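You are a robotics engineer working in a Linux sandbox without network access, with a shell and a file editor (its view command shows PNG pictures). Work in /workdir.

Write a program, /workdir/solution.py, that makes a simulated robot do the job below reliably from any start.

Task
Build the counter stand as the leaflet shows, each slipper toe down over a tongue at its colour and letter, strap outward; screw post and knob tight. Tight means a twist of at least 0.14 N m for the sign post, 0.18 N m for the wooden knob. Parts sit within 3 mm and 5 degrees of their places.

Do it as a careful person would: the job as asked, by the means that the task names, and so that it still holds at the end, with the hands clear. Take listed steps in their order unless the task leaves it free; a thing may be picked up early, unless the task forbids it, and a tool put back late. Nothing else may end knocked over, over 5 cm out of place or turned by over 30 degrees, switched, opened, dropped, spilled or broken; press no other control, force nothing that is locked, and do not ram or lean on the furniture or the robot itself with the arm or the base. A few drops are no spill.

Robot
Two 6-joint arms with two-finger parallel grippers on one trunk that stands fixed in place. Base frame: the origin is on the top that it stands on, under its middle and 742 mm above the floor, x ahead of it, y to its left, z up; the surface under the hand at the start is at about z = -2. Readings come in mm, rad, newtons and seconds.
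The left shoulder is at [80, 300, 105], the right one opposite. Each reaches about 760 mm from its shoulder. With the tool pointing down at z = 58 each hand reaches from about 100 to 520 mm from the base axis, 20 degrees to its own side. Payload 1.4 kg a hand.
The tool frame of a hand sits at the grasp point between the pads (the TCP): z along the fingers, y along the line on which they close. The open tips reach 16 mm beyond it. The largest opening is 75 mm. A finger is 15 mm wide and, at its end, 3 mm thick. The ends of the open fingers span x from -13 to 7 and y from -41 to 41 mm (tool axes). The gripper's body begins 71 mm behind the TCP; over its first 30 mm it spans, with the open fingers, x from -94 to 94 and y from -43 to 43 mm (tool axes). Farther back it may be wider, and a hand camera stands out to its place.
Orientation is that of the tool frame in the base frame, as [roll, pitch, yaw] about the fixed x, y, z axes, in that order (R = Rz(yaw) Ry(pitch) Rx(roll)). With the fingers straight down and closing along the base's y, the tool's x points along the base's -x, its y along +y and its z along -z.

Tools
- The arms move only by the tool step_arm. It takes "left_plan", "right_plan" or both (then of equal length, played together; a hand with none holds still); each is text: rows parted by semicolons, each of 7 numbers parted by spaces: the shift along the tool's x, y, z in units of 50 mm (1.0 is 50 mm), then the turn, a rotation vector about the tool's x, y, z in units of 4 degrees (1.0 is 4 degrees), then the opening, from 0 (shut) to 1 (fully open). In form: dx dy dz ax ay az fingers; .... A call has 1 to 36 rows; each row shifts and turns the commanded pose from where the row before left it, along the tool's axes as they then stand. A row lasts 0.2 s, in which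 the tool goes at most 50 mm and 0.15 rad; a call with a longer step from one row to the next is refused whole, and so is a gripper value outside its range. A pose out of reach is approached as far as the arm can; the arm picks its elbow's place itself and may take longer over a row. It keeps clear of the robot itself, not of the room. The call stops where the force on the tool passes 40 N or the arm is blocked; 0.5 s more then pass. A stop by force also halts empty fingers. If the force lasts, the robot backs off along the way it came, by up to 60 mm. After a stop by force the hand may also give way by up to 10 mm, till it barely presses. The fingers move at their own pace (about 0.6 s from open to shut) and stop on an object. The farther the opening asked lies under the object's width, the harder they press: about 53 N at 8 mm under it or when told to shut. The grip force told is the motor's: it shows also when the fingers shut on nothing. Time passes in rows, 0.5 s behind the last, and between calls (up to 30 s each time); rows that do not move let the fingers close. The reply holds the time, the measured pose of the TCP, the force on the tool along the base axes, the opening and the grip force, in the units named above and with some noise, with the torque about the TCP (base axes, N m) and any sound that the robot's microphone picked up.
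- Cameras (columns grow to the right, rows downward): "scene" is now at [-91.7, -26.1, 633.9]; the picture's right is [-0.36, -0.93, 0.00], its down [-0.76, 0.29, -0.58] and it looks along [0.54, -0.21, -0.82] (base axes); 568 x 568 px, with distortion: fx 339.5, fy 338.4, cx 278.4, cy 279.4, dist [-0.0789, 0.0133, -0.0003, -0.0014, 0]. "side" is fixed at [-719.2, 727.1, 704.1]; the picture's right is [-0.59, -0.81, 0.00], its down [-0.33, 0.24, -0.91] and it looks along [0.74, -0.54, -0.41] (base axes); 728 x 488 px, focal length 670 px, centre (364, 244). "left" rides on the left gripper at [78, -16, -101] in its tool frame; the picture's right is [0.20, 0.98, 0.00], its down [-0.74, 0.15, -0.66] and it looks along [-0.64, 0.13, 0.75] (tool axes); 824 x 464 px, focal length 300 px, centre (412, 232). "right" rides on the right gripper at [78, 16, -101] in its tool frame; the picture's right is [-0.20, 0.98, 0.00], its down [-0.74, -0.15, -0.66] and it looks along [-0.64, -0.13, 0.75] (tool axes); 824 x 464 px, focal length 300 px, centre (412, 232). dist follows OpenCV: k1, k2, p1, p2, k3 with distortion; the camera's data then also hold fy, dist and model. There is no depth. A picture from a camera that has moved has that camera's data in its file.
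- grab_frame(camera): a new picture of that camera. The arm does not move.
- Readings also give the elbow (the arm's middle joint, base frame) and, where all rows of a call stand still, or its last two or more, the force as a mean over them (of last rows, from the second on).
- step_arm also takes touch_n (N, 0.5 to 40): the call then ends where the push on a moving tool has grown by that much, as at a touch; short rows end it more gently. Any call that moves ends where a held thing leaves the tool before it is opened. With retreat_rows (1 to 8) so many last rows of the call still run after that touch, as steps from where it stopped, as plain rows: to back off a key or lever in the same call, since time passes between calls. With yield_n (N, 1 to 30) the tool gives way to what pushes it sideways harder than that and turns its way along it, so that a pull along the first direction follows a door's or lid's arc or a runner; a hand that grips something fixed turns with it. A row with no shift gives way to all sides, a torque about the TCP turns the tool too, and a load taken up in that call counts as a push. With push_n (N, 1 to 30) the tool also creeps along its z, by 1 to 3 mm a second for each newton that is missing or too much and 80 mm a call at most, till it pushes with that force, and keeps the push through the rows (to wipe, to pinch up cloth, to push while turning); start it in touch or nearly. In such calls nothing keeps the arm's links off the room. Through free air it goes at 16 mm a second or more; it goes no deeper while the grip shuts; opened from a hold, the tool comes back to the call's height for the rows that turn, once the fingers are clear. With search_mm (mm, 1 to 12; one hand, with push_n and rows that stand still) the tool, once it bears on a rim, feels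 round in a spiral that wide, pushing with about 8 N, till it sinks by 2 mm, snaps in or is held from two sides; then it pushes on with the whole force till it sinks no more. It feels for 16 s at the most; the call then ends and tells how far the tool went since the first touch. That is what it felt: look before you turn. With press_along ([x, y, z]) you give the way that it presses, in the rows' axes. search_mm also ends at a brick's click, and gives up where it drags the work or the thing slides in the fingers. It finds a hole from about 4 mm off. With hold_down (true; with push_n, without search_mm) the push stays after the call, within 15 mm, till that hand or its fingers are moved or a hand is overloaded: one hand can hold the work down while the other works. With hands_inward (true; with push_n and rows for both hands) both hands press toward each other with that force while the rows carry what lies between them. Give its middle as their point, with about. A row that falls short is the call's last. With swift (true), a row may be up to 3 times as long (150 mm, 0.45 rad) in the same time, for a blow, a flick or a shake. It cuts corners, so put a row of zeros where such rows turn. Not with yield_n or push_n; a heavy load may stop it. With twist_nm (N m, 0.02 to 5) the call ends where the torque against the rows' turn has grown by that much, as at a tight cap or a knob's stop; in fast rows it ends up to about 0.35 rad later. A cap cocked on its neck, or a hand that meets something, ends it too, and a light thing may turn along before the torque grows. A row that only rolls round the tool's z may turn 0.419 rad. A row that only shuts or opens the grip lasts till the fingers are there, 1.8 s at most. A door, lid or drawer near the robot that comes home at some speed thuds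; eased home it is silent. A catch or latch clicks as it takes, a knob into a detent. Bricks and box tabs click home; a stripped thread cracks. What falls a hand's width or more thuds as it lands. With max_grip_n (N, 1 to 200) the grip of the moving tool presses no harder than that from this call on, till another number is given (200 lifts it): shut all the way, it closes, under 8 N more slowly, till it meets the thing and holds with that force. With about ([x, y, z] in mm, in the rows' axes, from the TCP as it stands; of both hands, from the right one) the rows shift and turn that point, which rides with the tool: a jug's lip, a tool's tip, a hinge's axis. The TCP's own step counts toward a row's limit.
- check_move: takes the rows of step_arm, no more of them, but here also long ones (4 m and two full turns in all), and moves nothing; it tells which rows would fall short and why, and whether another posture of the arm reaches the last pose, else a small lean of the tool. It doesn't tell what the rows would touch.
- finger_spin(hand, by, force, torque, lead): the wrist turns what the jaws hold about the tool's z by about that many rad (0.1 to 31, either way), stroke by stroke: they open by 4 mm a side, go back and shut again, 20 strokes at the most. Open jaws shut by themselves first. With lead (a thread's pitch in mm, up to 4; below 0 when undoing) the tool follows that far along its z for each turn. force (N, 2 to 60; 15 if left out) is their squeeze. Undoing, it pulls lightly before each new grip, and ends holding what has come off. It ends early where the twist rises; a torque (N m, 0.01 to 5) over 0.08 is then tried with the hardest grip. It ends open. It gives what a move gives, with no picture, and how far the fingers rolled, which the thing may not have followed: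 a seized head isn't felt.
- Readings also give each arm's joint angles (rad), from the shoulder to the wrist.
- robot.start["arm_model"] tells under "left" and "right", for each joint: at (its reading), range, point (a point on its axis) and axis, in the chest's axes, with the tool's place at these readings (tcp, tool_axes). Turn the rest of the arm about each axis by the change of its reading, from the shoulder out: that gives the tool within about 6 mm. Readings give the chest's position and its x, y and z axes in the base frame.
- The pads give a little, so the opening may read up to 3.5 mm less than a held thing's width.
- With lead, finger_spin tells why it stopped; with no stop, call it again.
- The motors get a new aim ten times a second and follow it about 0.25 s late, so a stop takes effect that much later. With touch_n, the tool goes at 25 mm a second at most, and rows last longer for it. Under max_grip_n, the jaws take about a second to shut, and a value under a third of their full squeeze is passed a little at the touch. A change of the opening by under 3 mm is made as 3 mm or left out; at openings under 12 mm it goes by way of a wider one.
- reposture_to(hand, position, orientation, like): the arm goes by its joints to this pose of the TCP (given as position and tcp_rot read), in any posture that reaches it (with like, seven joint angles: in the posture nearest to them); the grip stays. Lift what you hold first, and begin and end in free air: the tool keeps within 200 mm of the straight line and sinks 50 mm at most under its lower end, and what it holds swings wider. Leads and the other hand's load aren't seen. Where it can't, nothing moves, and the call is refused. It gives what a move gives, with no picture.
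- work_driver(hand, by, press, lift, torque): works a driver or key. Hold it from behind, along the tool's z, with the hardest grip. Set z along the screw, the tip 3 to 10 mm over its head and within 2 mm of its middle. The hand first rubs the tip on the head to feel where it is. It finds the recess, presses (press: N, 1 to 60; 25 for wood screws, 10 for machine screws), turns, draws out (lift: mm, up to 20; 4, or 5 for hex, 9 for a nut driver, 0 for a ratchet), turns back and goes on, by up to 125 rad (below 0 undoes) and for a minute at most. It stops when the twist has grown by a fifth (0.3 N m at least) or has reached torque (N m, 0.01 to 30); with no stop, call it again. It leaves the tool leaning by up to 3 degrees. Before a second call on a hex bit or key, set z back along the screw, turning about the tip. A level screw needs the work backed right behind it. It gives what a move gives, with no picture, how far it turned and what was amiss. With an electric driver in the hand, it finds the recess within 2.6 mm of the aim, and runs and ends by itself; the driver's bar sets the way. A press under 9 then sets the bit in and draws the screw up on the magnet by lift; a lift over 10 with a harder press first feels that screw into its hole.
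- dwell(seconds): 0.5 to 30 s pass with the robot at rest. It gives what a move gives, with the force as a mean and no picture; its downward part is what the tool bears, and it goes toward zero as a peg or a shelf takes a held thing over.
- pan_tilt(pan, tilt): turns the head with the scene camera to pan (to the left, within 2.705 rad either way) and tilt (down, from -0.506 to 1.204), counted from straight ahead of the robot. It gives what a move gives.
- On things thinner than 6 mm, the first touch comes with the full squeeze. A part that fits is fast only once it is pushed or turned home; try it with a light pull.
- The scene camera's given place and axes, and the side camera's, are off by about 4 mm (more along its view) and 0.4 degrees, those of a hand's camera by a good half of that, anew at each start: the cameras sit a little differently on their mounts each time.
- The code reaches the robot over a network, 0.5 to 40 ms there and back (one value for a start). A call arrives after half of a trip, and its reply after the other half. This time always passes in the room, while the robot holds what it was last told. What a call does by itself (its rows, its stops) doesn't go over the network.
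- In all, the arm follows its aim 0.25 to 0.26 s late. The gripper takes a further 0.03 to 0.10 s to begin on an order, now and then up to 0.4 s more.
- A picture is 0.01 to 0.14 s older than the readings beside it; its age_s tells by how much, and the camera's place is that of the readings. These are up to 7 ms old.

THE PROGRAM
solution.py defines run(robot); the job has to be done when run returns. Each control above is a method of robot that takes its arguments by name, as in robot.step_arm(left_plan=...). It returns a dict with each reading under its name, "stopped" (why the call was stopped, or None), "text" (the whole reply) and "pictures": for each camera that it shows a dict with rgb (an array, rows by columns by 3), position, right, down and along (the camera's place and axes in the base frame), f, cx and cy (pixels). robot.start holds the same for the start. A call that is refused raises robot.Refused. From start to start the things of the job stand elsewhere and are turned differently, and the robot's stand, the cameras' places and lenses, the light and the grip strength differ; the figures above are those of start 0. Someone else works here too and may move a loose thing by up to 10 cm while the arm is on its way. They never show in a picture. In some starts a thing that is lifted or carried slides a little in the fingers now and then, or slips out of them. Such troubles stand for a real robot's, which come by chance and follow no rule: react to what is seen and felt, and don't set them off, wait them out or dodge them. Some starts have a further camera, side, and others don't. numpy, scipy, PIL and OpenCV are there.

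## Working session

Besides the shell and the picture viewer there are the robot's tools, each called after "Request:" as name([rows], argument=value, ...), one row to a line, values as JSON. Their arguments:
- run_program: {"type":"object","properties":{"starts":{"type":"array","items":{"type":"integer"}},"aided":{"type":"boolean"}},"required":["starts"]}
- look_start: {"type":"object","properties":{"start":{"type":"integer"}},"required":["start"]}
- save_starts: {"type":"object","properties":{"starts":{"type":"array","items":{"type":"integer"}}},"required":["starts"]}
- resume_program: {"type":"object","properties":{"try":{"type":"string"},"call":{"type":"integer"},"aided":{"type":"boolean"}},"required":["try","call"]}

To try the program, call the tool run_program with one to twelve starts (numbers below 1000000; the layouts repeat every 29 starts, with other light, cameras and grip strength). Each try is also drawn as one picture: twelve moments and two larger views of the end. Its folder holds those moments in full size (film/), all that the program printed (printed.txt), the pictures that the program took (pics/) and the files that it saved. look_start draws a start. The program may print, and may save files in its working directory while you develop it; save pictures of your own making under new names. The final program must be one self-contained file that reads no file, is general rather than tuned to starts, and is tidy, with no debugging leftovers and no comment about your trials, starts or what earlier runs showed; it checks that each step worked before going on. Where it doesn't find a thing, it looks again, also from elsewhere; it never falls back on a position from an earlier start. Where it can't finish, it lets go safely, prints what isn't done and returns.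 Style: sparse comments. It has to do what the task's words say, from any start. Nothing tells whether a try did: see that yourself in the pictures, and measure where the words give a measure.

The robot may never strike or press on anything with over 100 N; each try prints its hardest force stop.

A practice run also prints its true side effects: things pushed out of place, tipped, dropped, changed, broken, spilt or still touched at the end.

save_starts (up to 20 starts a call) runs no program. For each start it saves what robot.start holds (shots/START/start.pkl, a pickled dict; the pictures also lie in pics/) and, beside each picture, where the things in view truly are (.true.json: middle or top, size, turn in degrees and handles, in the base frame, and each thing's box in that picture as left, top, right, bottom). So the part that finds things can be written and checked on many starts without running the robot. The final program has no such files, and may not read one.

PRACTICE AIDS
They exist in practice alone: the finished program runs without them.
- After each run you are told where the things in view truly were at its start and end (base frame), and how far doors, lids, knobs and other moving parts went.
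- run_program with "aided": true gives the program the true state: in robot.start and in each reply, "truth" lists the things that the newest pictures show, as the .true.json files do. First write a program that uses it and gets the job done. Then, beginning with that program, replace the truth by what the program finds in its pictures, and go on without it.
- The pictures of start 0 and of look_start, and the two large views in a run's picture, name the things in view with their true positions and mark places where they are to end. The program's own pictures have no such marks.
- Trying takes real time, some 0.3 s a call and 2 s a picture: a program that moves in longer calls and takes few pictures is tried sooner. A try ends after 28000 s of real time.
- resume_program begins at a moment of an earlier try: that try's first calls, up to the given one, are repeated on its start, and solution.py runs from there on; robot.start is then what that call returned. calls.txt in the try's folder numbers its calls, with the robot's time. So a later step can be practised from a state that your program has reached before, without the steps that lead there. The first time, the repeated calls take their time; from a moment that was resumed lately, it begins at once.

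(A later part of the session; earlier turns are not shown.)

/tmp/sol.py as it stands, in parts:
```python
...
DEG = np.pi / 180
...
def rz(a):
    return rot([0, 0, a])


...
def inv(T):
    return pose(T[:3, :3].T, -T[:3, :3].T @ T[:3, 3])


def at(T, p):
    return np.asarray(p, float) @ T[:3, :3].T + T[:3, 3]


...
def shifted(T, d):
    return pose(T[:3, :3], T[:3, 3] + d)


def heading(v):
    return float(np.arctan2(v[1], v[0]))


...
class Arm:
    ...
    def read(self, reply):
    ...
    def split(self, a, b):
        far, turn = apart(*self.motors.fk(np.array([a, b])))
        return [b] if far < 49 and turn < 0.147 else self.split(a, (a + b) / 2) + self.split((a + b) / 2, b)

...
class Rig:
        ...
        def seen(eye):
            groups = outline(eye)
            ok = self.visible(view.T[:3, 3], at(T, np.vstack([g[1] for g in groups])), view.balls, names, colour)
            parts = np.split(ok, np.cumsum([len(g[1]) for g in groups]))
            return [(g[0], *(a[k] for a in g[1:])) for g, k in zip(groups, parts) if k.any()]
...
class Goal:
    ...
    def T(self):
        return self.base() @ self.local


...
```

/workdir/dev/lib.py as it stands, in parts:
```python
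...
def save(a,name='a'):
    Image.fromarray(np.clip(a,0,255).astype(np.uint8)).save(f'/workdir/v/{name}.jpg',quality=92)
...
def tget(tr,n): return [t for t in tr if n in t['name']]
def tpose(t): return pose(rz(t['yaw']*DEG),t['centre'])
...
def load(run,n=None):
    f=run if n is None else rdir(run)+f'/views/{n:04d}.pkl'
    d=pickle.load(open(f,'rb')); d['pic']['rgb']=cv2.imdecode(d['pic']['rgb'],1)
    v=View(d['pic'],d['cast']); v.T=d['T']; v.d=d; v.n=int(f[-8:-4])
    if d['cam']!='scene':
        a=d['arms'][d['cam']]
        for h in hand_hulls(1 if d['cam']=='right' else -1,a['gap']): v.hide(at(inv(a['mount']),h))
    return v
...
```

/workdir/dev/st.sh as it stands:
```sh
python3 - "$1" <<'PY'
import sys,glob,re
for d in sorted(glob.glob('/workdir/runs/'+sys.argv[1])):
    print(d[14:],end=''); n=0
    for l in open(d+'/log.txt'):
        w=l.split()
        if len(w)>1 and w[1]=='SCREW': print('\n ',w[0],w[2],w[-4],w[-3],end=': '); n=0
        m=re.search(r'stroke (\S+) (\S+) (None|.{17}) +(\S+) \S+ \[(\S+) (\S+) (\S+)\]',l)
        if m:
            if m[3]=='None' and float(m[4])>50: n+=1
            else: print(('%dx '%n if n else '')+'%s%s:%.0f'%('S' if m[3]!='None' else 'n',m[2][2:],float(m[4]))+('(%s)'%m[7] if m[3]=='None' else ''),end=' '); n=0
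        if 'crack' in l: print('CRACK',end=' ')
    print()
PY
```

```bash
cd /workdir/dev; grep -c TROUBLE ../runs/046*/log.txt; grep TROUBLE ../runs/046*/log.txt | cut -c1-150; cat fin2.py; cat fin3.py
```

```text
../runs/046_start156/log.txt:0
../runs/046_start158/log.txt:1
../runs/046_start160/log.txt:0
../runs/046_start164/log.txt:0
../runs/046_start165/log.txt:1
../runs/046_start166/log.txt:0
../runs/046_start167/log.txt:0
../runs/046_start169/log.txt:0
../runs/046_start170/log.txt:0
../runs/046_start172/log.txt:0
../runs/046_start181/log.txt:0
../runs/046_start191/log.txt:0
../runs/046_start158/log.txt: 529.3 TROUBLE the sign slipped out of the fingers
../runs/046_start165/log.txt: 864.2 TROUBLE the orange slipper 2 does not go over its tongue
import sys,re,glob,numpy as np,pickle
from lib import *
ims=[]
for r in sys.argv[1:]:
  for d in sorted(glob.glob('/workdir/runs/'+r)):
    L=open(d+'/log.txt').read()
    times={int(m[2]):float(m[1]) for m in re.finditer(r'([\d.]+)   pic (\d+)',L)}
    S={}; B=None
    for f in sorted(glob.glob(d+'/views/*.pkl')):
        n=int(f[-8:-4])
        if times[n]<450: continue
        tr=pickle.load(open(f,'rb'))['truth']
        if tget(tr,'base'): B=shifted(tpose(tget(tr,'base')[0]),[0,0,8])
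        for t in tget(tr,'slipper') if B is not None else []:
            p=at(inv(B),t['centre'])
            if np.hypot(*p[:2])<110 and 70<p[2]<82:
                k=round(heading(p)/DEG/60)%6; p=rz(-k*60*DEG)@p
                S.setdefault(k,[]).append((times[n],p[1]*(1 if k%2 else -1)))
    im=np.full((200,760,3),255,np.uint8); X=lambda t:int((t-500)*.42)
    for y in (-10,0,10): cv2.line(im,(0,100-6*y),(760,100-6*y),(200,200,200))
    for m in re.finditer(r'([\d.]+) (SCREW|TAKE post|TAKE sign|TAKE knob|MOUNTED post|MOUNTED knob)',L): cv2.line(im,(X(float(m[1])),0),(X(float(m[1])),200),(0,0,0) if 'TAKE' not in m[2] else (190,190,190))
    for k,s in S.items(): cv2.polylines(im,[np.array([(X(t),int(100-6*y)) for t,y in s])],False,[(200,0,200),(255,100,200),(150,150,0),(200,200,100),(0,100,255),(0,180,255)][k],1)
    cv2.putText(im,d[14:],(5,15),0,.5,(0,0,0)); cv2.rectangle(im,(0,0),(759,199),(0,0,0)); ims.append(im)
ims+=[ims[0]*0]*(len(ims)%2)
cv2.imwrite('../v/a.jpg',np.vstack([np.hstack(ims[i:i+2]) for i in range(0,len(ims),2)]))
import sys,re,glob
for d in sorted(glob.glob('/workdir/runs/'+sys.argv[1])):
    A=open(d+'/log.txt').read(); L=A.split(' END')[-1]; out=[]
    for k in range(6):
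        a=re.search(r'slipper %d \[(\S+) (\S+)'%k,L); b=re.search(r'tongue %d \[(\S+) (\S+).*tilt (\d+)'%k,L); s=1 if k%2 else -1
        out.append(('%3.0f'%(float(a[2])*s)+('u' if float(a[1])<91 else ' ') if a else '  ? ')+('%4.1f t%s'%(float(b[2])*s,b[3]) if b else '   ?   '))
    F=A.split('setting the slippers straight',1)[-1]
    print(d[23:].ljust(4),' |'.join(out),' retakes',F.count('RETAKE'),'nudges',F.count('NUDGE'))
```

View /workdir/runs/046_start164/film.png

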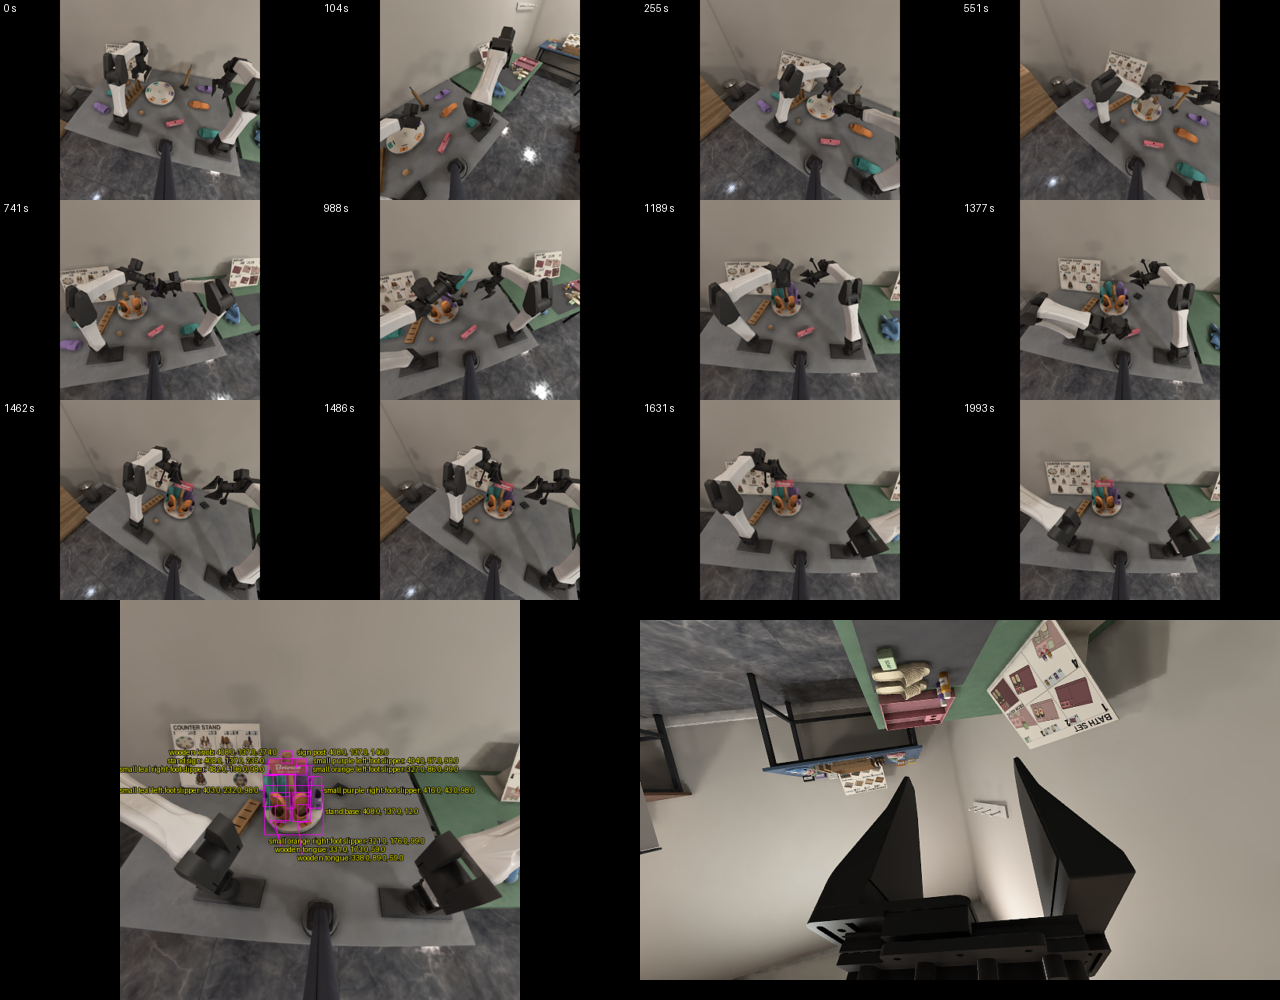

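```bash
cd /workdir/dev; python3 fin3.py '046*'; sh st.sh '046*' | cut -c1-200; tail -25 ../runs/046_start164/log.txt | cut -c1-400; cat ttrue.py
```

```text
156    ?    ?    |  ?    ?    |  ?    ?    |  ?    ?    |  ?    ?    |  ?    ?     retakes 2 nudges 1
158    ?    ?    |  ?    ?    |  ?    ?    |  ?    ?    |  ?    ?    |  ?    ?     retakes 3 nudges 5
160    ?    ?    |  ?    ?    |  ?    ?    |  ?    ?    |  ?    ?    |  ?    ?     retakes 0 nudges 0
164    ?    ?    |  ?    ?    |  ?    ?    |  ?    ?    |  ?    ?    |  ?    ?     retakes 2 nudges 0
165    ?    ?    |  ?    ?    |  ?    ?    |  ?    ?    |  ?    ?    |  ?    ?     retakes 1 nudges 3
166    ?    ?    |  ?    ?    |  ?    ?    |  ?    ?    |  ?    ?    |  ?    ?     retakes 2 nudges 3
167    ?    ?    |  ?    ?    |  ?    ?    |  ?    ?    |  ?    ?    |  ?    ?     retakes 0 nudges 1
169    ?    ?    |  ?    ?    |  ?    ?    |  ?    ?    |  ?    ?    |  ?    ?     retakes 2 nudges 0
170    ?    ?    |  ?    ?    |  ?    ?    |  ?    ?    |  ?    ?    |  ?    ?     retakes 6 nudges 5
172    ?    ?    |  ?    ?    |  ?    ?    |  ?    ?    |  ?    ?    |  ?    ?     retakes 5 nudges 6
181    ?    ?    |  ?    ?    |  ?    ?    |  ?    ?    |  ?    ?    |  ?    ?     retakes 4 nudges 3
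191    ?    ?    |  ?    ?    |  ?    ?    |  ?    ?    |  ?    ?    |  ?    ?     retakes 1 nudges 0
046_start156
  1122.2 right -6.00 -138.00: 10x S17:91 S28:13 S28:1 S19:0 
  1466.2 right -12.00 -126.00: 18x S21:20 S32:5 S32:1 S23:-0 
046_start158
  1197.5 left -36.00 -174.00: 9x S17:77 S28:16 S28:1 S19:-0 
  1551.2 left -48.00 -162.00: 18x S21:23 S32:4 S32:1 S23:2 
046_start160
  1383.1 left 36.00 -72.00: 12x S17:23 S28:13 S28:0 S19:0 
  1774.5 left 42.00 -78.00: 17x S21:27 S32:1 S32:0 S23:0 
046_start164
  1184.0 left -54.00 -186.00: 10x S17:4 S28:12 S28:1 S19:1 
  1592.1 left -60.00 -180.00: 17x S21:59 S32:2 S32:1 S23:0 
046_start165
  1430.1 right -84.00 -198.00: 11x S17:94 S28:17 S28:0 S19:1 
  1808.2 left -180.00 -276.00: 22x S21:14 S32:4 S32:0 S23:0 
046_start166
  1110.2 left -126.00 -258.00: 10x S17:8 S28:11 S28:1 S19:0 
  1451.9 left -132.00 -252.00: 17x S21:49 S32:2 S32:1 S23:0 
046_start167
  1246.4 left -66.00 -198.00: 10x S17:60 S28:16 S28:1 S19:1 
  1650.2 right 24.00 -96.00: 17x S21:77 S32:3 S32:1 S23:0 
046_start169
  1199.9 left -30.00 -168.00: 10x S17:28 S28:11 S28:1 S19:1 
  1540.5 left -42.00 -162.00: 17x S21:42 S32:1 S32:1 S23:1 
046_start170
  1224.8 left -54.00 -180.00: 11x S17:20 S28:16 S28:2 S19:1 
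  1594.2 left -54.00 -174.00: 17x S21:75 S32:1 S32:0 S23:0 
046_start172
  1169.1 left -144.00 -258.00: 11x S17:80 S28:13 S28:2 S19:0 
  1538.6 left -150.00 -246.00: 21x S21:85 S32:7 S32:1 S23:-0 
046_start181
  1341.7 right -30.00 -138.00: 12x S17:108 S28:14 S28:1 S19:0 
  1822.6 right -24.00 -144.00: 17x S21:12 S32:4 S32:0 S23:-0 
046_start191
  1198.0 left -54.00 -180.00: 10x S17:117 S28:10 S28:2 S19:2 
  1609.4 left -60.00 -174.00: 18x S21:55 S32:5 S32:1 S23:0 
  1937.5 left -60.00 -174.00: S21:1 S32:2 S32:1 S23:0 
1953.3   base left True 35 0.96 [-0.03 -0.16 0.19 0.00 -0.01 -0.03 0.05] 0.24
1953.3   sight orange slipper 2 right True 77 0.92 30 [0.6 0.4 1.9 -0.3 -0.8 1.1 0.2] 3.50
1953.3   sight orange slipper 2 left True 105 0.79 17 [0.06 0.01 -0.95 -0.15 1.01 -0.12 0.13] 1.79
1958.9 lowered 54.00 52.80 mid -4.3 11.8 toe -3.0 5.5 up -1.5 lean -1.0 4.4 yaw 0.4
1962.4   pic 976 left setting the slippers straight
1962.4   pic 977 right setting the slippers straight
1962.4   base left True 34 0.96 [-0.02 -0.16 0.15 0.01 -0.01 -0.03 0.06] 0.22
1962.4   base right True 47 0.99 [0.26 0.14 0.38 -0.01 0.05 -0.06 0.02] 0.65
1962.4   sight orange slipper 2 left True 114 0.93 33 [-1.2 2.4 0.9 -0.1 0.7 -3.5 -0.1] 4.42
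1962.4   sight orange slipper 2 right True 105 0.95 10 [4.1 -1.4 0.9 -0.9 0.5 3.5 -0.1] 10.62
1962.4 MOUNTED orange slipper 2 [2.8 0.5 1.8 -1.1 0.9 0.5]
1962.4 REST 5 mid -4.1 9.9 toe -2.2 2.3 up -0.1 lean -1.1 5.4 yaw -0.9  true 
1969.4   pic 980 right setting the slippers straight
1969.4   base right True 63 0.99 [1.2 0.7 0.3 -0.0 0.0 -0.1 0.0] 4.33
1969.4 lean? 0 162.85 0.93 mid -1.0 9.7 toe 1.0 -1.3 up 0.2 lean -1.3 7.8 yaw -0.6  true 
1973.8   pic 983 left setting the slippers straight
1973.8   base left True 74 1.00 [-0.63 0.18 0.11 -0.02 -0.01 0.13 0.06] 1.28
1973.8 lean? 3 139.65 0.96 mid -2.7 9.8 toe 2.4 -1.1 up 0.4 lean -3.7 7.7 yaw 0.6  true 
1978.1   pic 986 left setting the slippers straight
1978.1   base left True 78 0.99 [0.02 -0.31 -0.07 0.04 -0.01 0.01 0.08] 0.33
1978.1 lean? 4 126.83 0.95 mid -3.4 10.4 toe -1.6 2.0 up 0.1 lean -0.9 6.0 yaw -1.6  true 
1983.1   pic 989 right setting the slippers straight
1983.1   base right True 68 0.99 [0.35 -0.38 -0.53 0.01 0.01 -0.03 0.02] 0.82
1983.1 lean? 5 136.89 0.95 mid -4.2 9.7 toe -2.5 2.3 up -0.6 lean -1.2 5.2 yaw -0.0  true 
1992.8 END
def true(rig, key=''):
    robot = rig.robot
    if not robot.start.get('truth') and not robot.truth: return
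    B = rig.cal.base(); rig.call('pan_tilt', pan=heading(B[:3, 3]), tilt=.8); robot.grab_frame(camera='scene')
    if tget('base'): rig.B0 = shifted(tpose(tget('base')[0]), [0, 0, 8])
    for t in tget(key) if hasattr(rig, 'B0') else []:
        p = at(inv(rig.B0), t['centre'])
        if np.hypot(*p[:2]) < 130:
            k = round(heading(p) / DEG / 60) % 6; p = rz(-k * 60 * DEG) @ p if np.hypot(*p[:2]) > 30 else p
            note('TRUE', t['name'], k, p, 'yaw', (t['yaw'] - heading(rig.B0[:3, 0]) / DEG + 15) % 30 - 15, 'tilt', t['tilt'])
```

```bash
cd /workdir/runs; ls 046_start164 046_start164/film; cat 046_start164/printed.txt | head; ls 046_start164/pics | head -5; ls 046_start164/pics | wc -l; df -h /workdir | tail -1; for s in 046_*; do echo $s; python3 - <<EOF
import re
L=open('$s/log.txt').read().split('setting the slippers straight',1)[1]
last={}
for m in re.finditer(r'(?:lean\? (\d) \S+ \S+|REST (\d)) mid (\S+) (\S+) toe (\S+) (\S+) up \S+ lean (\S+) (\S+) yaw (\S+)',L): last[m[1] or m[2]]=m.groups()[2:]
print('  '+' | '.join('%s,%s l%s,%s'%(last[k][0],last[k][1],last[k][4],last[k][5]) for k in sorted(last)))
EOF
done
```

```text
046_start164:
calls.txt
cp0.pkl
cp128.pkl
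cp157.pkl
cp188.pkl
cp217.pkl
cp249.pkl
cp275.pkl
cp329.pkl
cp379.pkl
cp428.pkl
cp499.pkl
cp585.pkl
cp617.pkl
cp717.pkl
cp763.pkl
cp929.pkl
cp98.pkl
film
film.png
log.txt
pics
printed.txt
sends.pkl
solution.py
views

046_start164/film:
00_0s.png
01_104s.png
02_255s.png
03_551s.png
04_741s.png
05_988s.png
06_1189s.png
07_1377s.png
08_1462s.png
09_1486s.png
10_1631s.png
11_1993s.png
000_left.json
000_left.png
000_right.json
000_right.png
000_scene.json
518
/dev/vda        252G   17G   65G  21% /
046_start156
  -3.5,10.9 l-4.5,8.0 | 5.8,8.4 l6.0,8.3 | 1.3,8.5 l-0.3,8.0 | -2.3,9.9 l-1.3,5.6 | -0.9,9.3 l-1.5,8.2 | -2.4,7.4 l-0.8,4.1
046_start158
  -4.0,10.1 l-0.8,6.1 | 13.2,6.9 l12.5,7.2 | -2.2,9.3 l-0.7,5.2 | -0.7,9.6 l-1.2,5.7 | -6.5,9.4 l-4.6,7.3 | -8.0,9.8 l-7.6,7.6
046_start160
  -4.8,10.8 l-4.7,8.6 | 2.6,10.3 l2.0,7.8 | -6.4,9.6 l-5.6,8.1 | 4.7,10.0 l4.9,8.0 | 0.1,8.6 l-1.1,7.6 | 0.5,9.3 l0.7,7.9
046_start164
  -1.0,9.7 l-1.3,7.8 | 0.3,9.8 l1.1,7.9 | -6.7,8.6 l-4.8,7.5 | -2.7,9.8 l-3.7,7.7 | -3.4,10.4 l-0.9,6.0 | -4.2,9.7 l-1.2,5.2
046_start165
  1.8,9.9 l3.8,6.7 | 0.6,9.5 l-0.5,6.0 | 0.3,8.8 l0.7,7.4 | 1.8,9.6 l0.5,8.3 | -9.8,10.3 l-11.6,6.8 | 2.2,8.3 l4.4,7.8
046_start166
  10.2,8.9 l12.6,5.6 | 1.7,9.7 l3.2,7.1 | -1.3,9.9 l0.3,5.4 | -0.9,10.4 l-0.9,8.2 | -1.4,9.4 l-1.6,6.6 | 0.5,9.2 l0.0,7.9
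046_start167
  0.0,10.5 l-1.0,8.5 | -0.4,9.6 l-0.8,8.3 | 4.3,8.5 l3.9,7.5 | 4.5,8.3 l4.2,6.9 | -1.0,9.6 l-0.8,7.7 | -1.5,9.1 l-1.3,7.8
046_start169
  -0.3,8.8 l0.3,5.9 | 0.2,9.3 l0.0,7.9 | -4.1,8.2 l-3.7,7.7 | -4.8,9.1 l-4.4,7.3 | -2.9,9.9 l-2.2,6.3 | 1.9,10.2 l1.7,7.8
046_start170
  -4.7,9.9 l-5.3,8.0 | -9.6,11.0 l-10.1,7.5 | 0.5,9.7 l0.5,4.9 | -0.9,3.2 l-0.8,-0.0 | 1.6,11.1 l0.2,7.0 | -1.4,7.6 l-1.6,4.3
046_start172
  6.9,8.9 l8.0,7.8 | 11.5,6.0 l9.9,1.6 | 7.2,11.0 l6.8,6.6 | -8.4,10.0 l-8.5,8.0 | 4.8,9.6 l4.1,7.9 | -1.0,8.5 l-0.8,4.4
046_start181
  -3.7,10.0 l-5.0,7.5 | -8.3,9.1 l-9.2,7.4 | 14.3,8.0 l15.2,5.9 | -4.0,8.2 l-0.4,5.8 | 2.5,9.3 l-1.1,6.2 | -2.2,9.2 l-1.8,6.1
046_start191
  4.4,10.2 l3.2,8.3 | 4.2,10.1 l4.4,7.8 | 1.2,9.9 l2.0,7.4 | -3.0,10.8 l-2.1,8.7 | -3.5,9.4 l-0.4,6.6 | 1.7,9.1 l1.8,8.1
```

```bash
cd /workdir/dev; python3 fin2.py '043*'; python3 fin3.py '043*'; grep -c JOG ../runs/043*/log.txt; cat devtools.py
```

```text
100   -4 -0.3 t3 |  2 -0.4 t3 |  4  1.0 t3 |  0  0.3 t3 | -2 -0.2 t3 | -6 -0.5 t3  retakes 2 nudges 0
101    6 -0.2 t3 | -2 -0.7 t3 | -3 -1.5 t3 | -2  0.5 t3 | -6 -0.8 t3 |  0 -0.4 t3  retakes 0 nudges 3
102   -1 -0.5 t3 |  1  0.2 t3 | -4 -1.3 t3 | -0  2.5 t4 | 11  2.3 t5 |  1  0.9 t3  retakes 1 nudges 1
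106   -4  0.3 t3 | -2 -1.4 t3 | -2  0.8 t3 |  1 -0.3 t3 |  3  1.0 t3 | -1 -1.7 t3  retakes 1 nudges 1
107    6  0.7 t3 | -0  0.1 t3 | -2  0.7 t3 |  9  1.5 t4 | -7  0.7 t3 | 12  2.7 t5  retakes 1 nudges 5
109   -8 -1.2 t3 |  3  0.9 t3 |  9  1.7 t4 | -3 -0.8 t3 | -3 -0.9 t3 | -5 -1.1 t3  retakes 1 nudges 1
112    0  0.9 t3 | -2 -0.6 t3 |  4 -0.0 t3 |  4 -1.0 t3 | -1  0.1 t3 | -3 -0.8 t3  retakes 0 nudges 0
90     0 -0.5 t3 | -1 -0.1 t3 | -2  0.0 t3 |  6 -0.5 t3 |  7  0.6 t3 |  7 -0.0 t3  retakes 1 nudges 8
94    -8  0.3 t3 | -4 -0.3 t3 | -0 -0.4 t3 | -0 -0.3 t2 | -3 -0.5 t3 | -1 -0.2 t3  retakes 3 nudges 4
98    -9 -0.0 t3 |  7  0.8 t3 |  7  0.8 t3 | -1 -1.0 t3 |  0  0.1 t3 | -2 -0.8 t3  retakes 3 nudges 8
../runs/043_start100/log.txt:50
../runs/043_start101/log.txt:51
../runs/043_start102/log.txt:52
../runs/043_start106/log.txt:54
../runs/043_start107/log.txt:59
../runs/043_start109/log.txt:52
../runs/043_start112/log.txt:54
../runs/043_start90/log.txt:53
../runs/043_start94/log.txt:53
../runs/043_start98/log.txt:57

# ---- development only ----
import pickle, os, time, traceback
_LOG = open('log.txt', 'w'); _RIG = []
def _f(x):
    if isinstance(x, np.ndarray): return '[' + ' '.join(('%.1f' if np.abs(x).max() > 1.01 else '%.2f') % v for v in x.ravel()) + ']'
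    if isinstance(x, (float, np.floating)): return '%.2f' % x
    return str(x)
def note(*a):
    if a[0] == 'TROUBLE' and _RIG: checkpoint(_RIG[0])
    _LOG.write('%6.1f ' % (_RIG[0].reply['time_s'] if _RIG else 0) + ' '.join(map(_f, a)) + '\n'); _LOG.flush()
    if a[0] in ('seat', 'swung', 'thread', 'stroke', 'sign down', 'SCREW', 'sign off') and JOG and _RIG[0].robot.truth: jog(_RIG[0])
JOG = False
def jog(rig):
    rig.robot.grab_frame(camera='scene'); Y = ['.'] * 6
    if tget('base'): rig.B0 = shifted(tpose(tget('base')[0]), [0, 0, 8])
    for t in tget('slipper'):
        p = at(inv(rig.B0), t['centre']); k = round(heading(p) / DEG / 60) % 6
        Y[k] = '%d' % round((rz(-k * 60 * DEG) @ p)[1] * (1 if k % 2 else -1))
    note('JOG', *Y, rig.B0[:2, 3], round(heading(rig.B0[:3, 0]) / DEG))
class _Count:
    def __init__(s, r): s._r = r; s.n = 0; s.truth = r.start.get('truth'); s.start = r.start; s.Refused = r.Refused
    def __getattr__(s, k):
        f = getattr(s._r, k)
        def g(**a):
            s.n += 1
            r = f(**a)
            if r.get('truth'): s.truth = r['truth']
            for key in r:
                if key not in s.start and not any(w in key for w in ('mean force', 'joints allow', 'taken', 'truth', 'in reach')): note('   reply:', key, r[key])
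            return r
        return g
_init = Rig.__init__
def _init2(self, robot, pics=None):
    robot = _Count(robot)
    if pics: robot.start = dict(robot.start, pictures={k: dict(p, rgb=np.full(p['rgb'], 99, np.uint8)) for k, p in pics.items()})
    _init(self, robot); _RIG[:] = [self]; os.makedirs('views', exist_ok=True); self.tag = ''
Rig.__init__ = _init2
def _record(self, view, pic, arm):
    n = view.n = self.robot.n
    p = dict(pic); p['rgb'] = cv2.imencode('.jpg', p['rgb'], [cv2.IMWRITE_JPEG_QUALITY, 98, cv2.IMWRITE_JPEG_SAMPLING_FACTOR, cv2.IMWRITE_JPEG_SAMPLING_FACTOR_444])[1]
    pickle.dump(dict(pic=p, T=view.T, cam=arm.name if arm else 'scene', base=self.cal.base(), tag=self.tag, truth=self.robot.truth, cast=arm.cast if arm else None,
        arms={a.name: dict(T=a.T, q=a.q, mount=a.mount(), gap=a.gap) for a in self.arms},
        things={k: dict(T=t.T, grip=t.grip, hand=t.hand.name if t.hand else None, foot=getattr(t, 'foot', None)) for k, t in self.things.items()}), open('views/%04d.pkl' % n, 'wb'))
    note('  pic', n, arm.name if arm else 'scene', self.tag)
Rig.record = _record
def tget(n): return [t for t in _RIG[0].robot.truth if n in t['name']]
def tpose(t): return pose(rz(t['yaw'] * DEG), t['centre'])
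def safe(f):
    def g(robot):
        try: f(robot)
        except BaseException:
            t = traceback.format_exc(); note(t); print('CRASH', t[-400:])
    return g
_send = Arm.send; _SENDS = open('sends.pkl', 'wb')
def _send2(self, aims, rest=1, **o):
    a0, r0 = self.aim.copy(), self.reading.copy()
    r = _send(self, aims, rest, **o)
    pickle.dump(dict(arm=self.name, n=self.rig.robot.n, a0=a0, r0=r0, aims=np.array(aims), aim=self.aim, reading=self.reading, F=self.force, M=self.torque, o=o, stop=r, text=self.rig.reply['text'], gap=self.gap), _SENDS); _SENDS.flush()
    return r
Arm.send = _send2

def _state(o, skip): return {k: v for k, v in vars(o).items() if k not in skip}
def checkpoint(rig, label=''):
    d = dict(cal=vars(rig.cal), rig=_state(rig, ('robot', 'cal', 'arms', 'things', 'reply', 'resting', 'views')),
             arms=[dict(_state(a, ('rig', 'chain', 'motors', 'drive', 'blank', 'held')), drive=vars(a.drive)) for a in rig.arms],
             things={k: dict(_state(t, ('outline', 'hand', 'hands', 'grasps', 'widths', 'costs', 'pieces', 'points', 'bulk', 'cloud', 'kinds', 'misses')), kind=type(t).__name__, seats={o.name: T for o, T in t.seats.items()}, hand=t.hand and t.hand.name) for k, t in rig.things.items()})
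    pickle.dump(d, open('cp%d.pkl' % rig.robot.n, 'wb')); note('CHECKPOINT', rig.robot.n, label)
def restore(robot):
    import base64, zlib
    d = pickle.loads(zlib.decompress(base64.b64decode(_CP))); rig = Rig(robot, d['pics']); rig.robot.n = d['n']; rig.robot.truth = rig.robot.truth or []
    vars(rig.cal).update(d['cal']); vars(rig).update(d['rig'])
    for a, s in zip(rig.arms, d['arms']): vars(a.drive).update(s.pop('drive')); vars(a).update(s); a.set_limits(); a.chain.stance = a.stance(); note('restored', a.name, (a.reading - (a.read(robot.start) or a.reading)) * 1000)
    for k, s in d['things'].items():
        kind, hand = s.pop('kind'), s.pop('hand')
        t = rig.things[k]; seats = s.pop('seats'); s.pop('misses', 0)
        vars(t).update(s)
        if kind == 'Slipper': t.wear(t.foot)
        if kind == 'Rack': t.fill({rig.things[n]: T for n, T in seats.items()})
        if hand: t.hand = rig.arms[hand == 'right']; t.hand.held = t
    return rig
def lie(job, k, T):
    s = 1 if PLACES[k][1] == 'R' else -1
    D = inv(job.hanging(k, 0) @ pose(p=[0, -82, -20.7])) @ T
    c, toe, r = at(D, [0, 0, 24]) - [0, 0, 24], at(D, [0, 82, 10]) - [0, 82, 10], rotvec(D[:3, :3]) / DEG
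    return 'mid %.1f %.1f toe %.1f %.1f up %.1f lean %.1f %.1f yaw %.1f' % (c[0] * s, c[2], toe[0] * s, toe[2], -toe[1], r[2] * s, -r[0], r[1] * s)
def truek(job, k):
    rig = job.rig
    if not rig.robot.truth: return ''
    if tget('base'): rig.B0 = shifted(tpose(tget('base')[0]), [0, 0, 8])
    out = []
    for t in (tget('slipper') + tget('tongue')) * hasattr(rig, 'B0'):
        p = rz(-k * 60 * DEG) @ at(inv(rig.B0), t['centre'])
        if np.hypot(p[0] - 85, p[1]) < 30: out.append('%.1f %.1f t%d' % (p[1] * (1 if k % 2 else -1), p[0] - (85.3 if 'slipper' in t['name'] else 82), t['tilt']))
    return ' | '.join(out)
```

View /workdir/v/a.jpg

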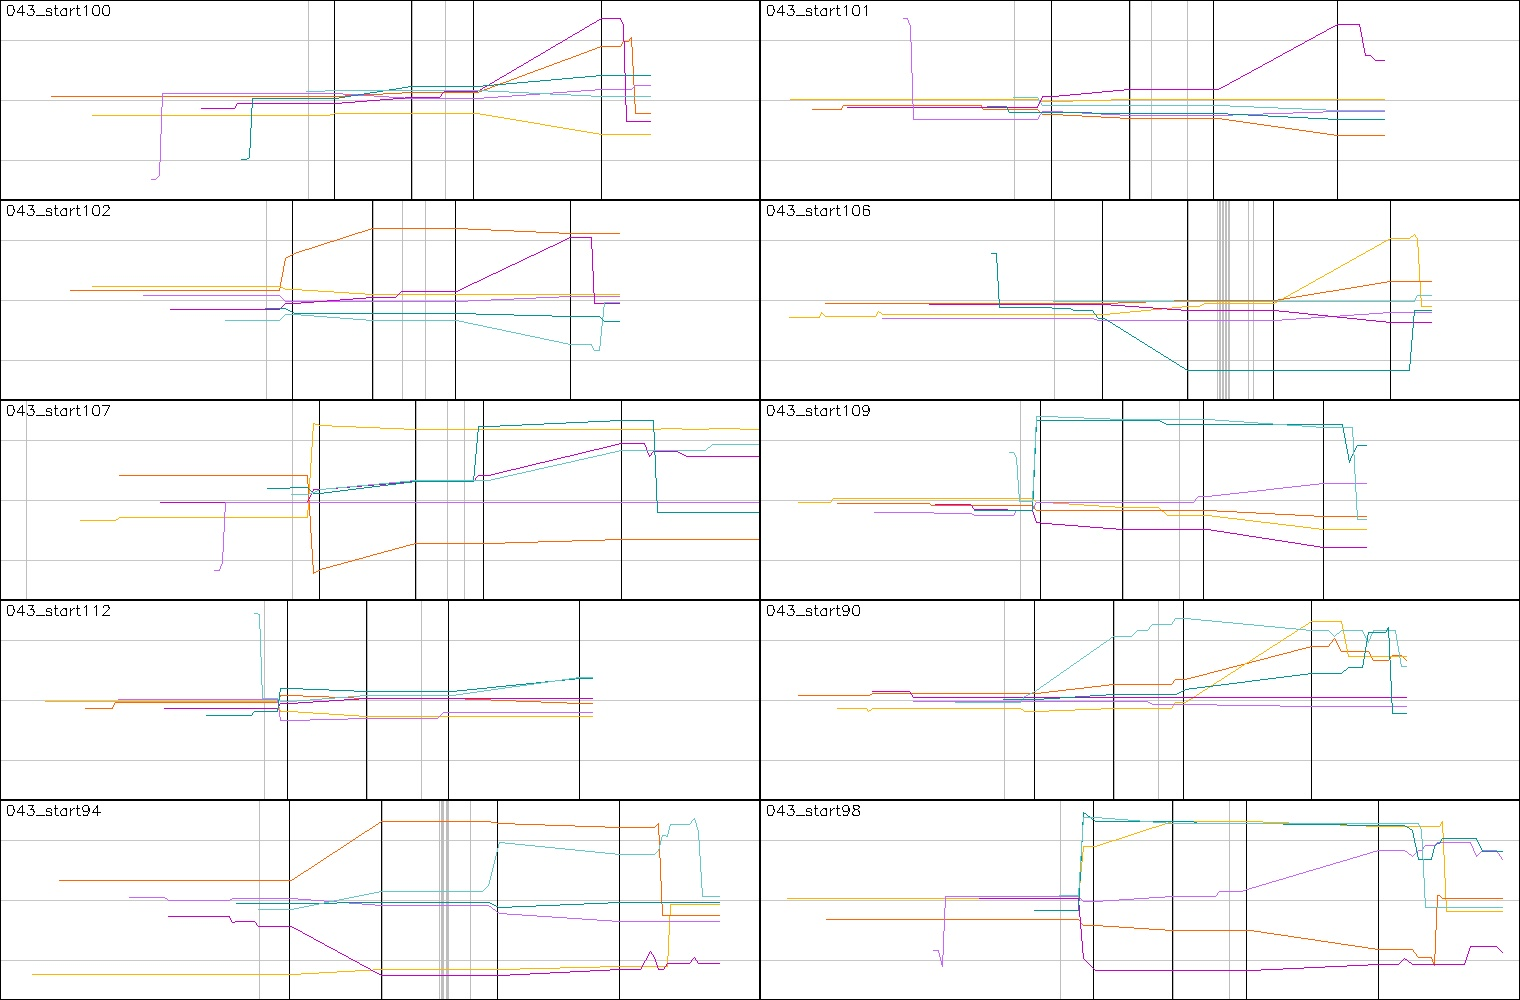

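```bash
cd /workdir/runs; for s in 98 107 109 102 100 101 106 90 94; do echo "== $s"; grep -E "JOG|seat |swung|thread |stroke|SCREW|sign down|sign off" 043_start$s/log.txt | python3 -c "
import sys
prev=None; last=''
for l in sys.stdin:
    w=l.split()
    if w[1]=='JOG':
        y=[int(a) if a!='.' else None for a in w[2:8]]
        if prev and max([abs(a-b) for a,b in zip(y,prev) if a is not None and b is not None]+[0])>=2: print(last[:105].rstrip(),'=>',' '.join(w[2:]))
        if not prev: print(' '.join(w))
        prev=[a if a is not None else b for a,b in zip(y,prev or y)]
    else: last=l
"; done
```

```text
== 98
1256.2 JOG 0 1 -2 1 -3 0 [362.0 -169.0] -88
1271.1 seat 1 [0.4 -1.2 -6.3] [4.0 -1.7 3.1] => -10 0 15 14 -4 9 [362.0 -169.0] -88
1284.1 swung => -11 0 13 14 -4 9 [362.0 -169.0] -88
1358.3 stroke 1.05 0.17 None 125.50 23.30 [-0.16 -0.10 0.01] [-2.1 -3.6 -0.3] => -12 0 13 14 -4 13 [362.0 -169.0] -88
1936.4 stroke 5.39 0.21 None 114.44 29.50 [0.13 0.05 0.11] [1.5 -6.1 1.0] => -11 8 12 13 -8 12 [362.0 -169.0] -88
== 107
1246.1 JOG 2 0 1 1 -12 13 [279.0 -208.0] -16
1304.8 stroke 0.63 0.17 None 113.42 23.50 [-0.07 0.14 0.06] [0.8 -1.9 -0.4] => 2 0 1 2 -10 12 [279.0 -208.0] -16
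1332.6 stroke 1.26 0.17 None 113.64 23.50 [0.09 -0.05 0.13] [-1.8 -4.6 0.3] => 2 0 1 2 -7 12 [279.0 -208.0] -16
1640.2 seat 0 [-0.6 -0.6 -1.9] [-0.3 1.5 4.5] => 4 0 12 3 -7 12 [279.0 -208.0] -16
1793.8 stroke 2.41 0.21 None 96.20 29.20 [-0.07 -0.04 0.11] [-3.7 1.5 -0.2] => 9 0 14 5 -7 12 [279.0 -208.0] -16
== 109
1157.8 JOG -4 0 13 14 -2 0 [303.0 132.0] -82
1469.5 sign off 26.75 0.00 => -5 0 13 13 -2 -3 [303.0 132.0] -82
== 102
1179.8 JOG -1 0 -2 -2 7 2 [522.0 144.0] 179
1249.8 stroke 0.90 0.17 None 107.91 23.40 [-0.01 -0.03 0.09] [-6.3 -0.7 -4.2] => 0 0 -2 -2 11 2 [522.0 144.0] 179
1273.8 stroke 1.50 0.17 None 107.78 23.10 [-0.13 0.03 0.05] [-6.6 0.5 -1.3] => 0 0 -2 -2 13 2 [522.0 144.0] 179
1834.4 stroke 5.67 0.21 stopped in row 5  13.26 29.00 [-0.04 -0.13 -0.09] [-3.0 1.9 0.0] => 9 1 -3 -6 11 1 [522.0 144.0] 179
== 100
1280.9 JOG -1 1 0 2 1 -3 [370.0 179.0] -97
1784.7 stroke 2.86 0.21 None 114.46 29.20 [0.13 0.03 0.05] [-1.9 -4.2 -0.5] => 11 1 2 1 3 -3 [370.0 180.0] -97
1813.2 stroke 3.49 0.21 None 114.81 29.20 [0.08 -0.08 0.08] [-3.0 -6.2 -1.1] => 14 1 3 1 3 -3 [370.0 180.0] -97
1841.5 stroke 4.13 0.21 None 114.55 29.20 [0.18 0.13 0.10] [-1.3 -7.1 -0.5] => 14 1 3 1 8 -4 [370.0 180.0] -97
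1909.5 stroke 5.72 0.21 stopped in row 6  24.02 29.20 [-0.01 0.06 -0.17] [-0.70 0.70 0.70] => 14 2 3 1 9 -6 [370.0 180.0] -97
== 101
1144.6 JOG -1 -3 -2 0 -2 0 [369.0 -143.0] -16
1172.6 seat 2 [-1.0 -1.6 -6.4] [2.1 1.2 1.9] => 1 -2 -2 -1 -2 0 [369.0 -143.0] -16
1722.1 stroke 2.65 0.21 None 119.26 29.50 [0.18 -0.11 0.06] [-2.3 -4.8 -3.8] => 10 -3 -2 -1 -4 0 [369.0 -143.0] -16
1766.0 stroke 3.65 0.21 None 119.12 29.50 [0.10 0.11 0.01] [-0.5 -4.4 -1.7] => 14 -2 -3 -2 -4 -1 [370.0 -143.0] -16
== 106
1247.2 JOG -1 -3 -1 0 -1 -2 [408.0 137.0] -85
1380.0 stroke 1.05 0.17 None 126.37 23.50 [-0.06 -0.33 0.08] [-7.1 -0.2 -0.1] => -1 -3 -9 0 -1 -2 [408.0 137.0] -85
1423.6 stroke 2.11 0.17 None 126.24 23.80 [-0.21 -0.28 0.04] [-5.2 0.0 -0.7] => -1 -3 -12 0 -1 -2 [408.0 137.0] -85
1987.4 stroke 5.89 0.32 stopped in row 6  2.46 29.60 [0.18 0.01 -0.03] [-0.4 4.3 0.8] => -4 -2 -12 0 2 9 [408.0 137.0] -85
== 90
1129.9 JOG 0 0 0 1 1 -2 [366.0 -195.0] 89
1334.5 stroke 3.67 0.19 stopped in row 3  0.15 23.40 [-0.08 0.27 0.00] [-1.2 -0.1 0.1] => 0 0 1 10 3 -1 [366.0 -195.0] 89
1746.8 stroke 4.73 0.21 None 113.28 29.40 [0.06 0.02 0.08] [-1.3 -4.0 0.3] => 0 -1 4 12 9 11 [367.0 -195.0] 89
== 94
1160.4 JOG -4 0 -1 -2 3 -12 [538.0 -187.0] -83
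1309.8 stroke 2.12 0.17 None 96.29 23.30 [0.12 -0.29 0.06] [-7.1 -4.0 0.1] => -9 0 -1 0 4 -12 [539.0 -187.0] -83
1323.1 stroke 2.39 0.17 None 96.12 23.70 [0.02 -0.52 0.08] [-7.4 -3.1 -0.4] => -9 0 0 0 7 -12 [539.0 -187.0] -83
1348.2 stroke 2.92 0.17 None 95.86 23.30 [0.10 -0.12 0.02] [-6.2 -4.0 -0.2] => -10 0 0 0 10 -12 [539.0 -187.0] -83
1361.4 stroke 3.19 0.17 None 95.83 23.70 [0.03 -0.11 -0.01] [-7.2 -3.5 -0.2] => -10 0 0 0 12 -12 [539.0 -187.0] -83
1674.2 swung => -13 -2 -1 10 13 -12 [539.0 -187.0] -83
1956.8 stroke 5.84 0.32 stopped in row 7  5.22 29.60 [0.10 -0.03 -0.16] [-0.90 0.90 0.00] => -12 -4 0 8 12 -11 [539.0 -187.0] -83
```

```bash
cd /workdir/dev; cat > q3.py <<'EOF'
import sys,re,glob,numpy as np,pickle
from lib import *
rows=[]
for d in sorted(glob.glob('/workdir/runs/043*')+glob.glob('/workdir/runs/039*')+glob.glob('/workdir/runs/035*')+glob.glob('/workdir/runs/026*')):
    B=None; seen=set()
    fs=sorted(glob.glob(d+'/views/*.pkl'))
    for f in fs[len(fs)//3::2]:
        tr=pickle.load(open(f,'rb'))['truth']
        if not tr: continue
        if tget(tr,'base'): B=shifted(tpose(tget(tr,'base')[0]),[0,0,8])
        S={};T={}
        for t in tget(tr,'slipper')+tget(tr,'tongue') if B is not None else []:
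            p=at(inv(B),t['centre'])
            if 75<np.hypot(*p[:2])<110:
                k=round(heading(p)/DEG/60)%6; p=rz(-k*60*DEG)@p; p[1]*=(1 if k%2 else -1)
                if 'slipper' in t['name'] and 70<p[2]<82: S[k]=(*p,t['tilt'])
                if 'tongue' in t['name'] and 37<p[2]<42: T[k]=(*p,t['tilt']); ex=t
        for k in S:
            if k in T:
                key=(k,round(S[k][0]),round(S[k][1]))
                if key not in seen: seen.add(key); rows.append((*S[k],*T[k]))
R=np.array(rows); np.save('/tmp/R.npy',R); print(ex, len(R))
for lo in range(-16,16,2):
    m=(R[:,1]>=lo)&(R[:,1]<lo+2)
    if m.sum(): 
        off=np.hypot(R[m,4]-82,R[m,5]); print(lo,m.sum(),'slipper r %.1f'%R[m,0].mean(),'tongue rad %.1f side %.1f'%(R[m,4].mean()-82,R[m,5].mean()),'off',np.percentile(off,[10,50,90,100]).round(1),'tilt',np.unique(R[m,7].round(),return_counts=True))
EOF
python3 q3.py
```

```text
{'name': 'wooden tongue', 'centre': [287.0, -129.0, 66.0], 'size': [36.0, 4.0, 122.0], 'yaw': -118.0, 'tilt': 3, 'foot_top_z': [5.0, 128.0]} 807
-14 12 slipper r 93.2 tongue rad 2.0 side -2.6 off [2.3 3.6 4.2 4.2] tilt (array([3., 4., 5.]), array([2, 4, 6]))
-12 33 slipper r 94.3 tongue rad 2.6 side -2.2 off [2.3 3.6 4.5 5.2] tilt (array([2., 3., 4., 5., 6.]), array([ 2,  5, 20,  3,  3]))
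-10 20 slipper r 94.7 tongue rad 2.6 side -1.2 off [2.2 2.8 4.2 4.6] tilt (array([2., 3., 4., 5.]), array([ 2, 11,  4,  3]))
-8 7 slipper r 94.6 tongue rad 2.8 side -0.0 off [2.3 3.1 3.3 3.5] tilt (array([3.]), array([7]))
-6 11 slipper r 94.8 tongue rad 2.7 side -0.9 off [2.4 2.6 3.6 3.6] tilt (array([3.]), array([11]))
-4 64 slipper r 94.7 tongue rad 2.6 side -0.6 off [2.2 2.8 3.2 3.7] tilt (array([1., 2., 3.]), array([ 2,  2, 60]))
-2 121 slipper r 95.0 tongue rad 2.7 side -0.3 off [2.1 2.9 3.3 3.9] tilt (array([1., 2., 3., 4.]), array([  2,   7, 111,   1]))
0 104 slipper r 94.8 tongue rad 2.7 side 0.1 off [2.1 2.8 3.6 3.7] tilt (array([0., 1., 2., 3.]), array([ 1,  1,  4, 98]))
2 36 slipper r 94.1 tongue rad 2.5 side 0.1 off [2.2 2.7 3.1 3.6] tilt (array([0., 2., 3.]), array([ 2,  3, 31]))
4 32 slipper r 92.1 tongue rad 1.7 side 0.1 off [1.4 2.2 3.2 3.3] tilt (array([0., 1., 2., 3.]), array([ 6,  1,  4, 21]))
6 55 slipper r 93.3 tongue rad 2.3 side 0.2 off [1.7 2.6 3.2 3.5] tilt (array([0., 2., 3.]), array([ 2,  9, 44]))
8 87 slipper r 92.5 tongue rad 1.9 side 1.1 off [1.2 2.6 3.4 3.9] tilt (array([1., 2., 3., 4.]), array([13, 11, 48, 15]))
10 73 slipper r 92.4 tongue rad 2.3 side 2.3 off [2.4 3.5 4.3 5. ] tilt (array([1., 2., 3., 4., 5.]), array([ 1,  7, 15, 26, 24]))
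12 128 slipper r 92.6 tongue rad 2.4 side 3.4 off [3.4 4.3 4.9 5.9] tilt (array([2., 3., 4., 5.]), array([ 1,  4, 30, 93]))
14 24 slipper r 91.9 tongue rad 2.6 side 4.0 off [4.2 4.7 5.3 5.5] tilt (array([4., 5.]), array([ 1, 23]))
```

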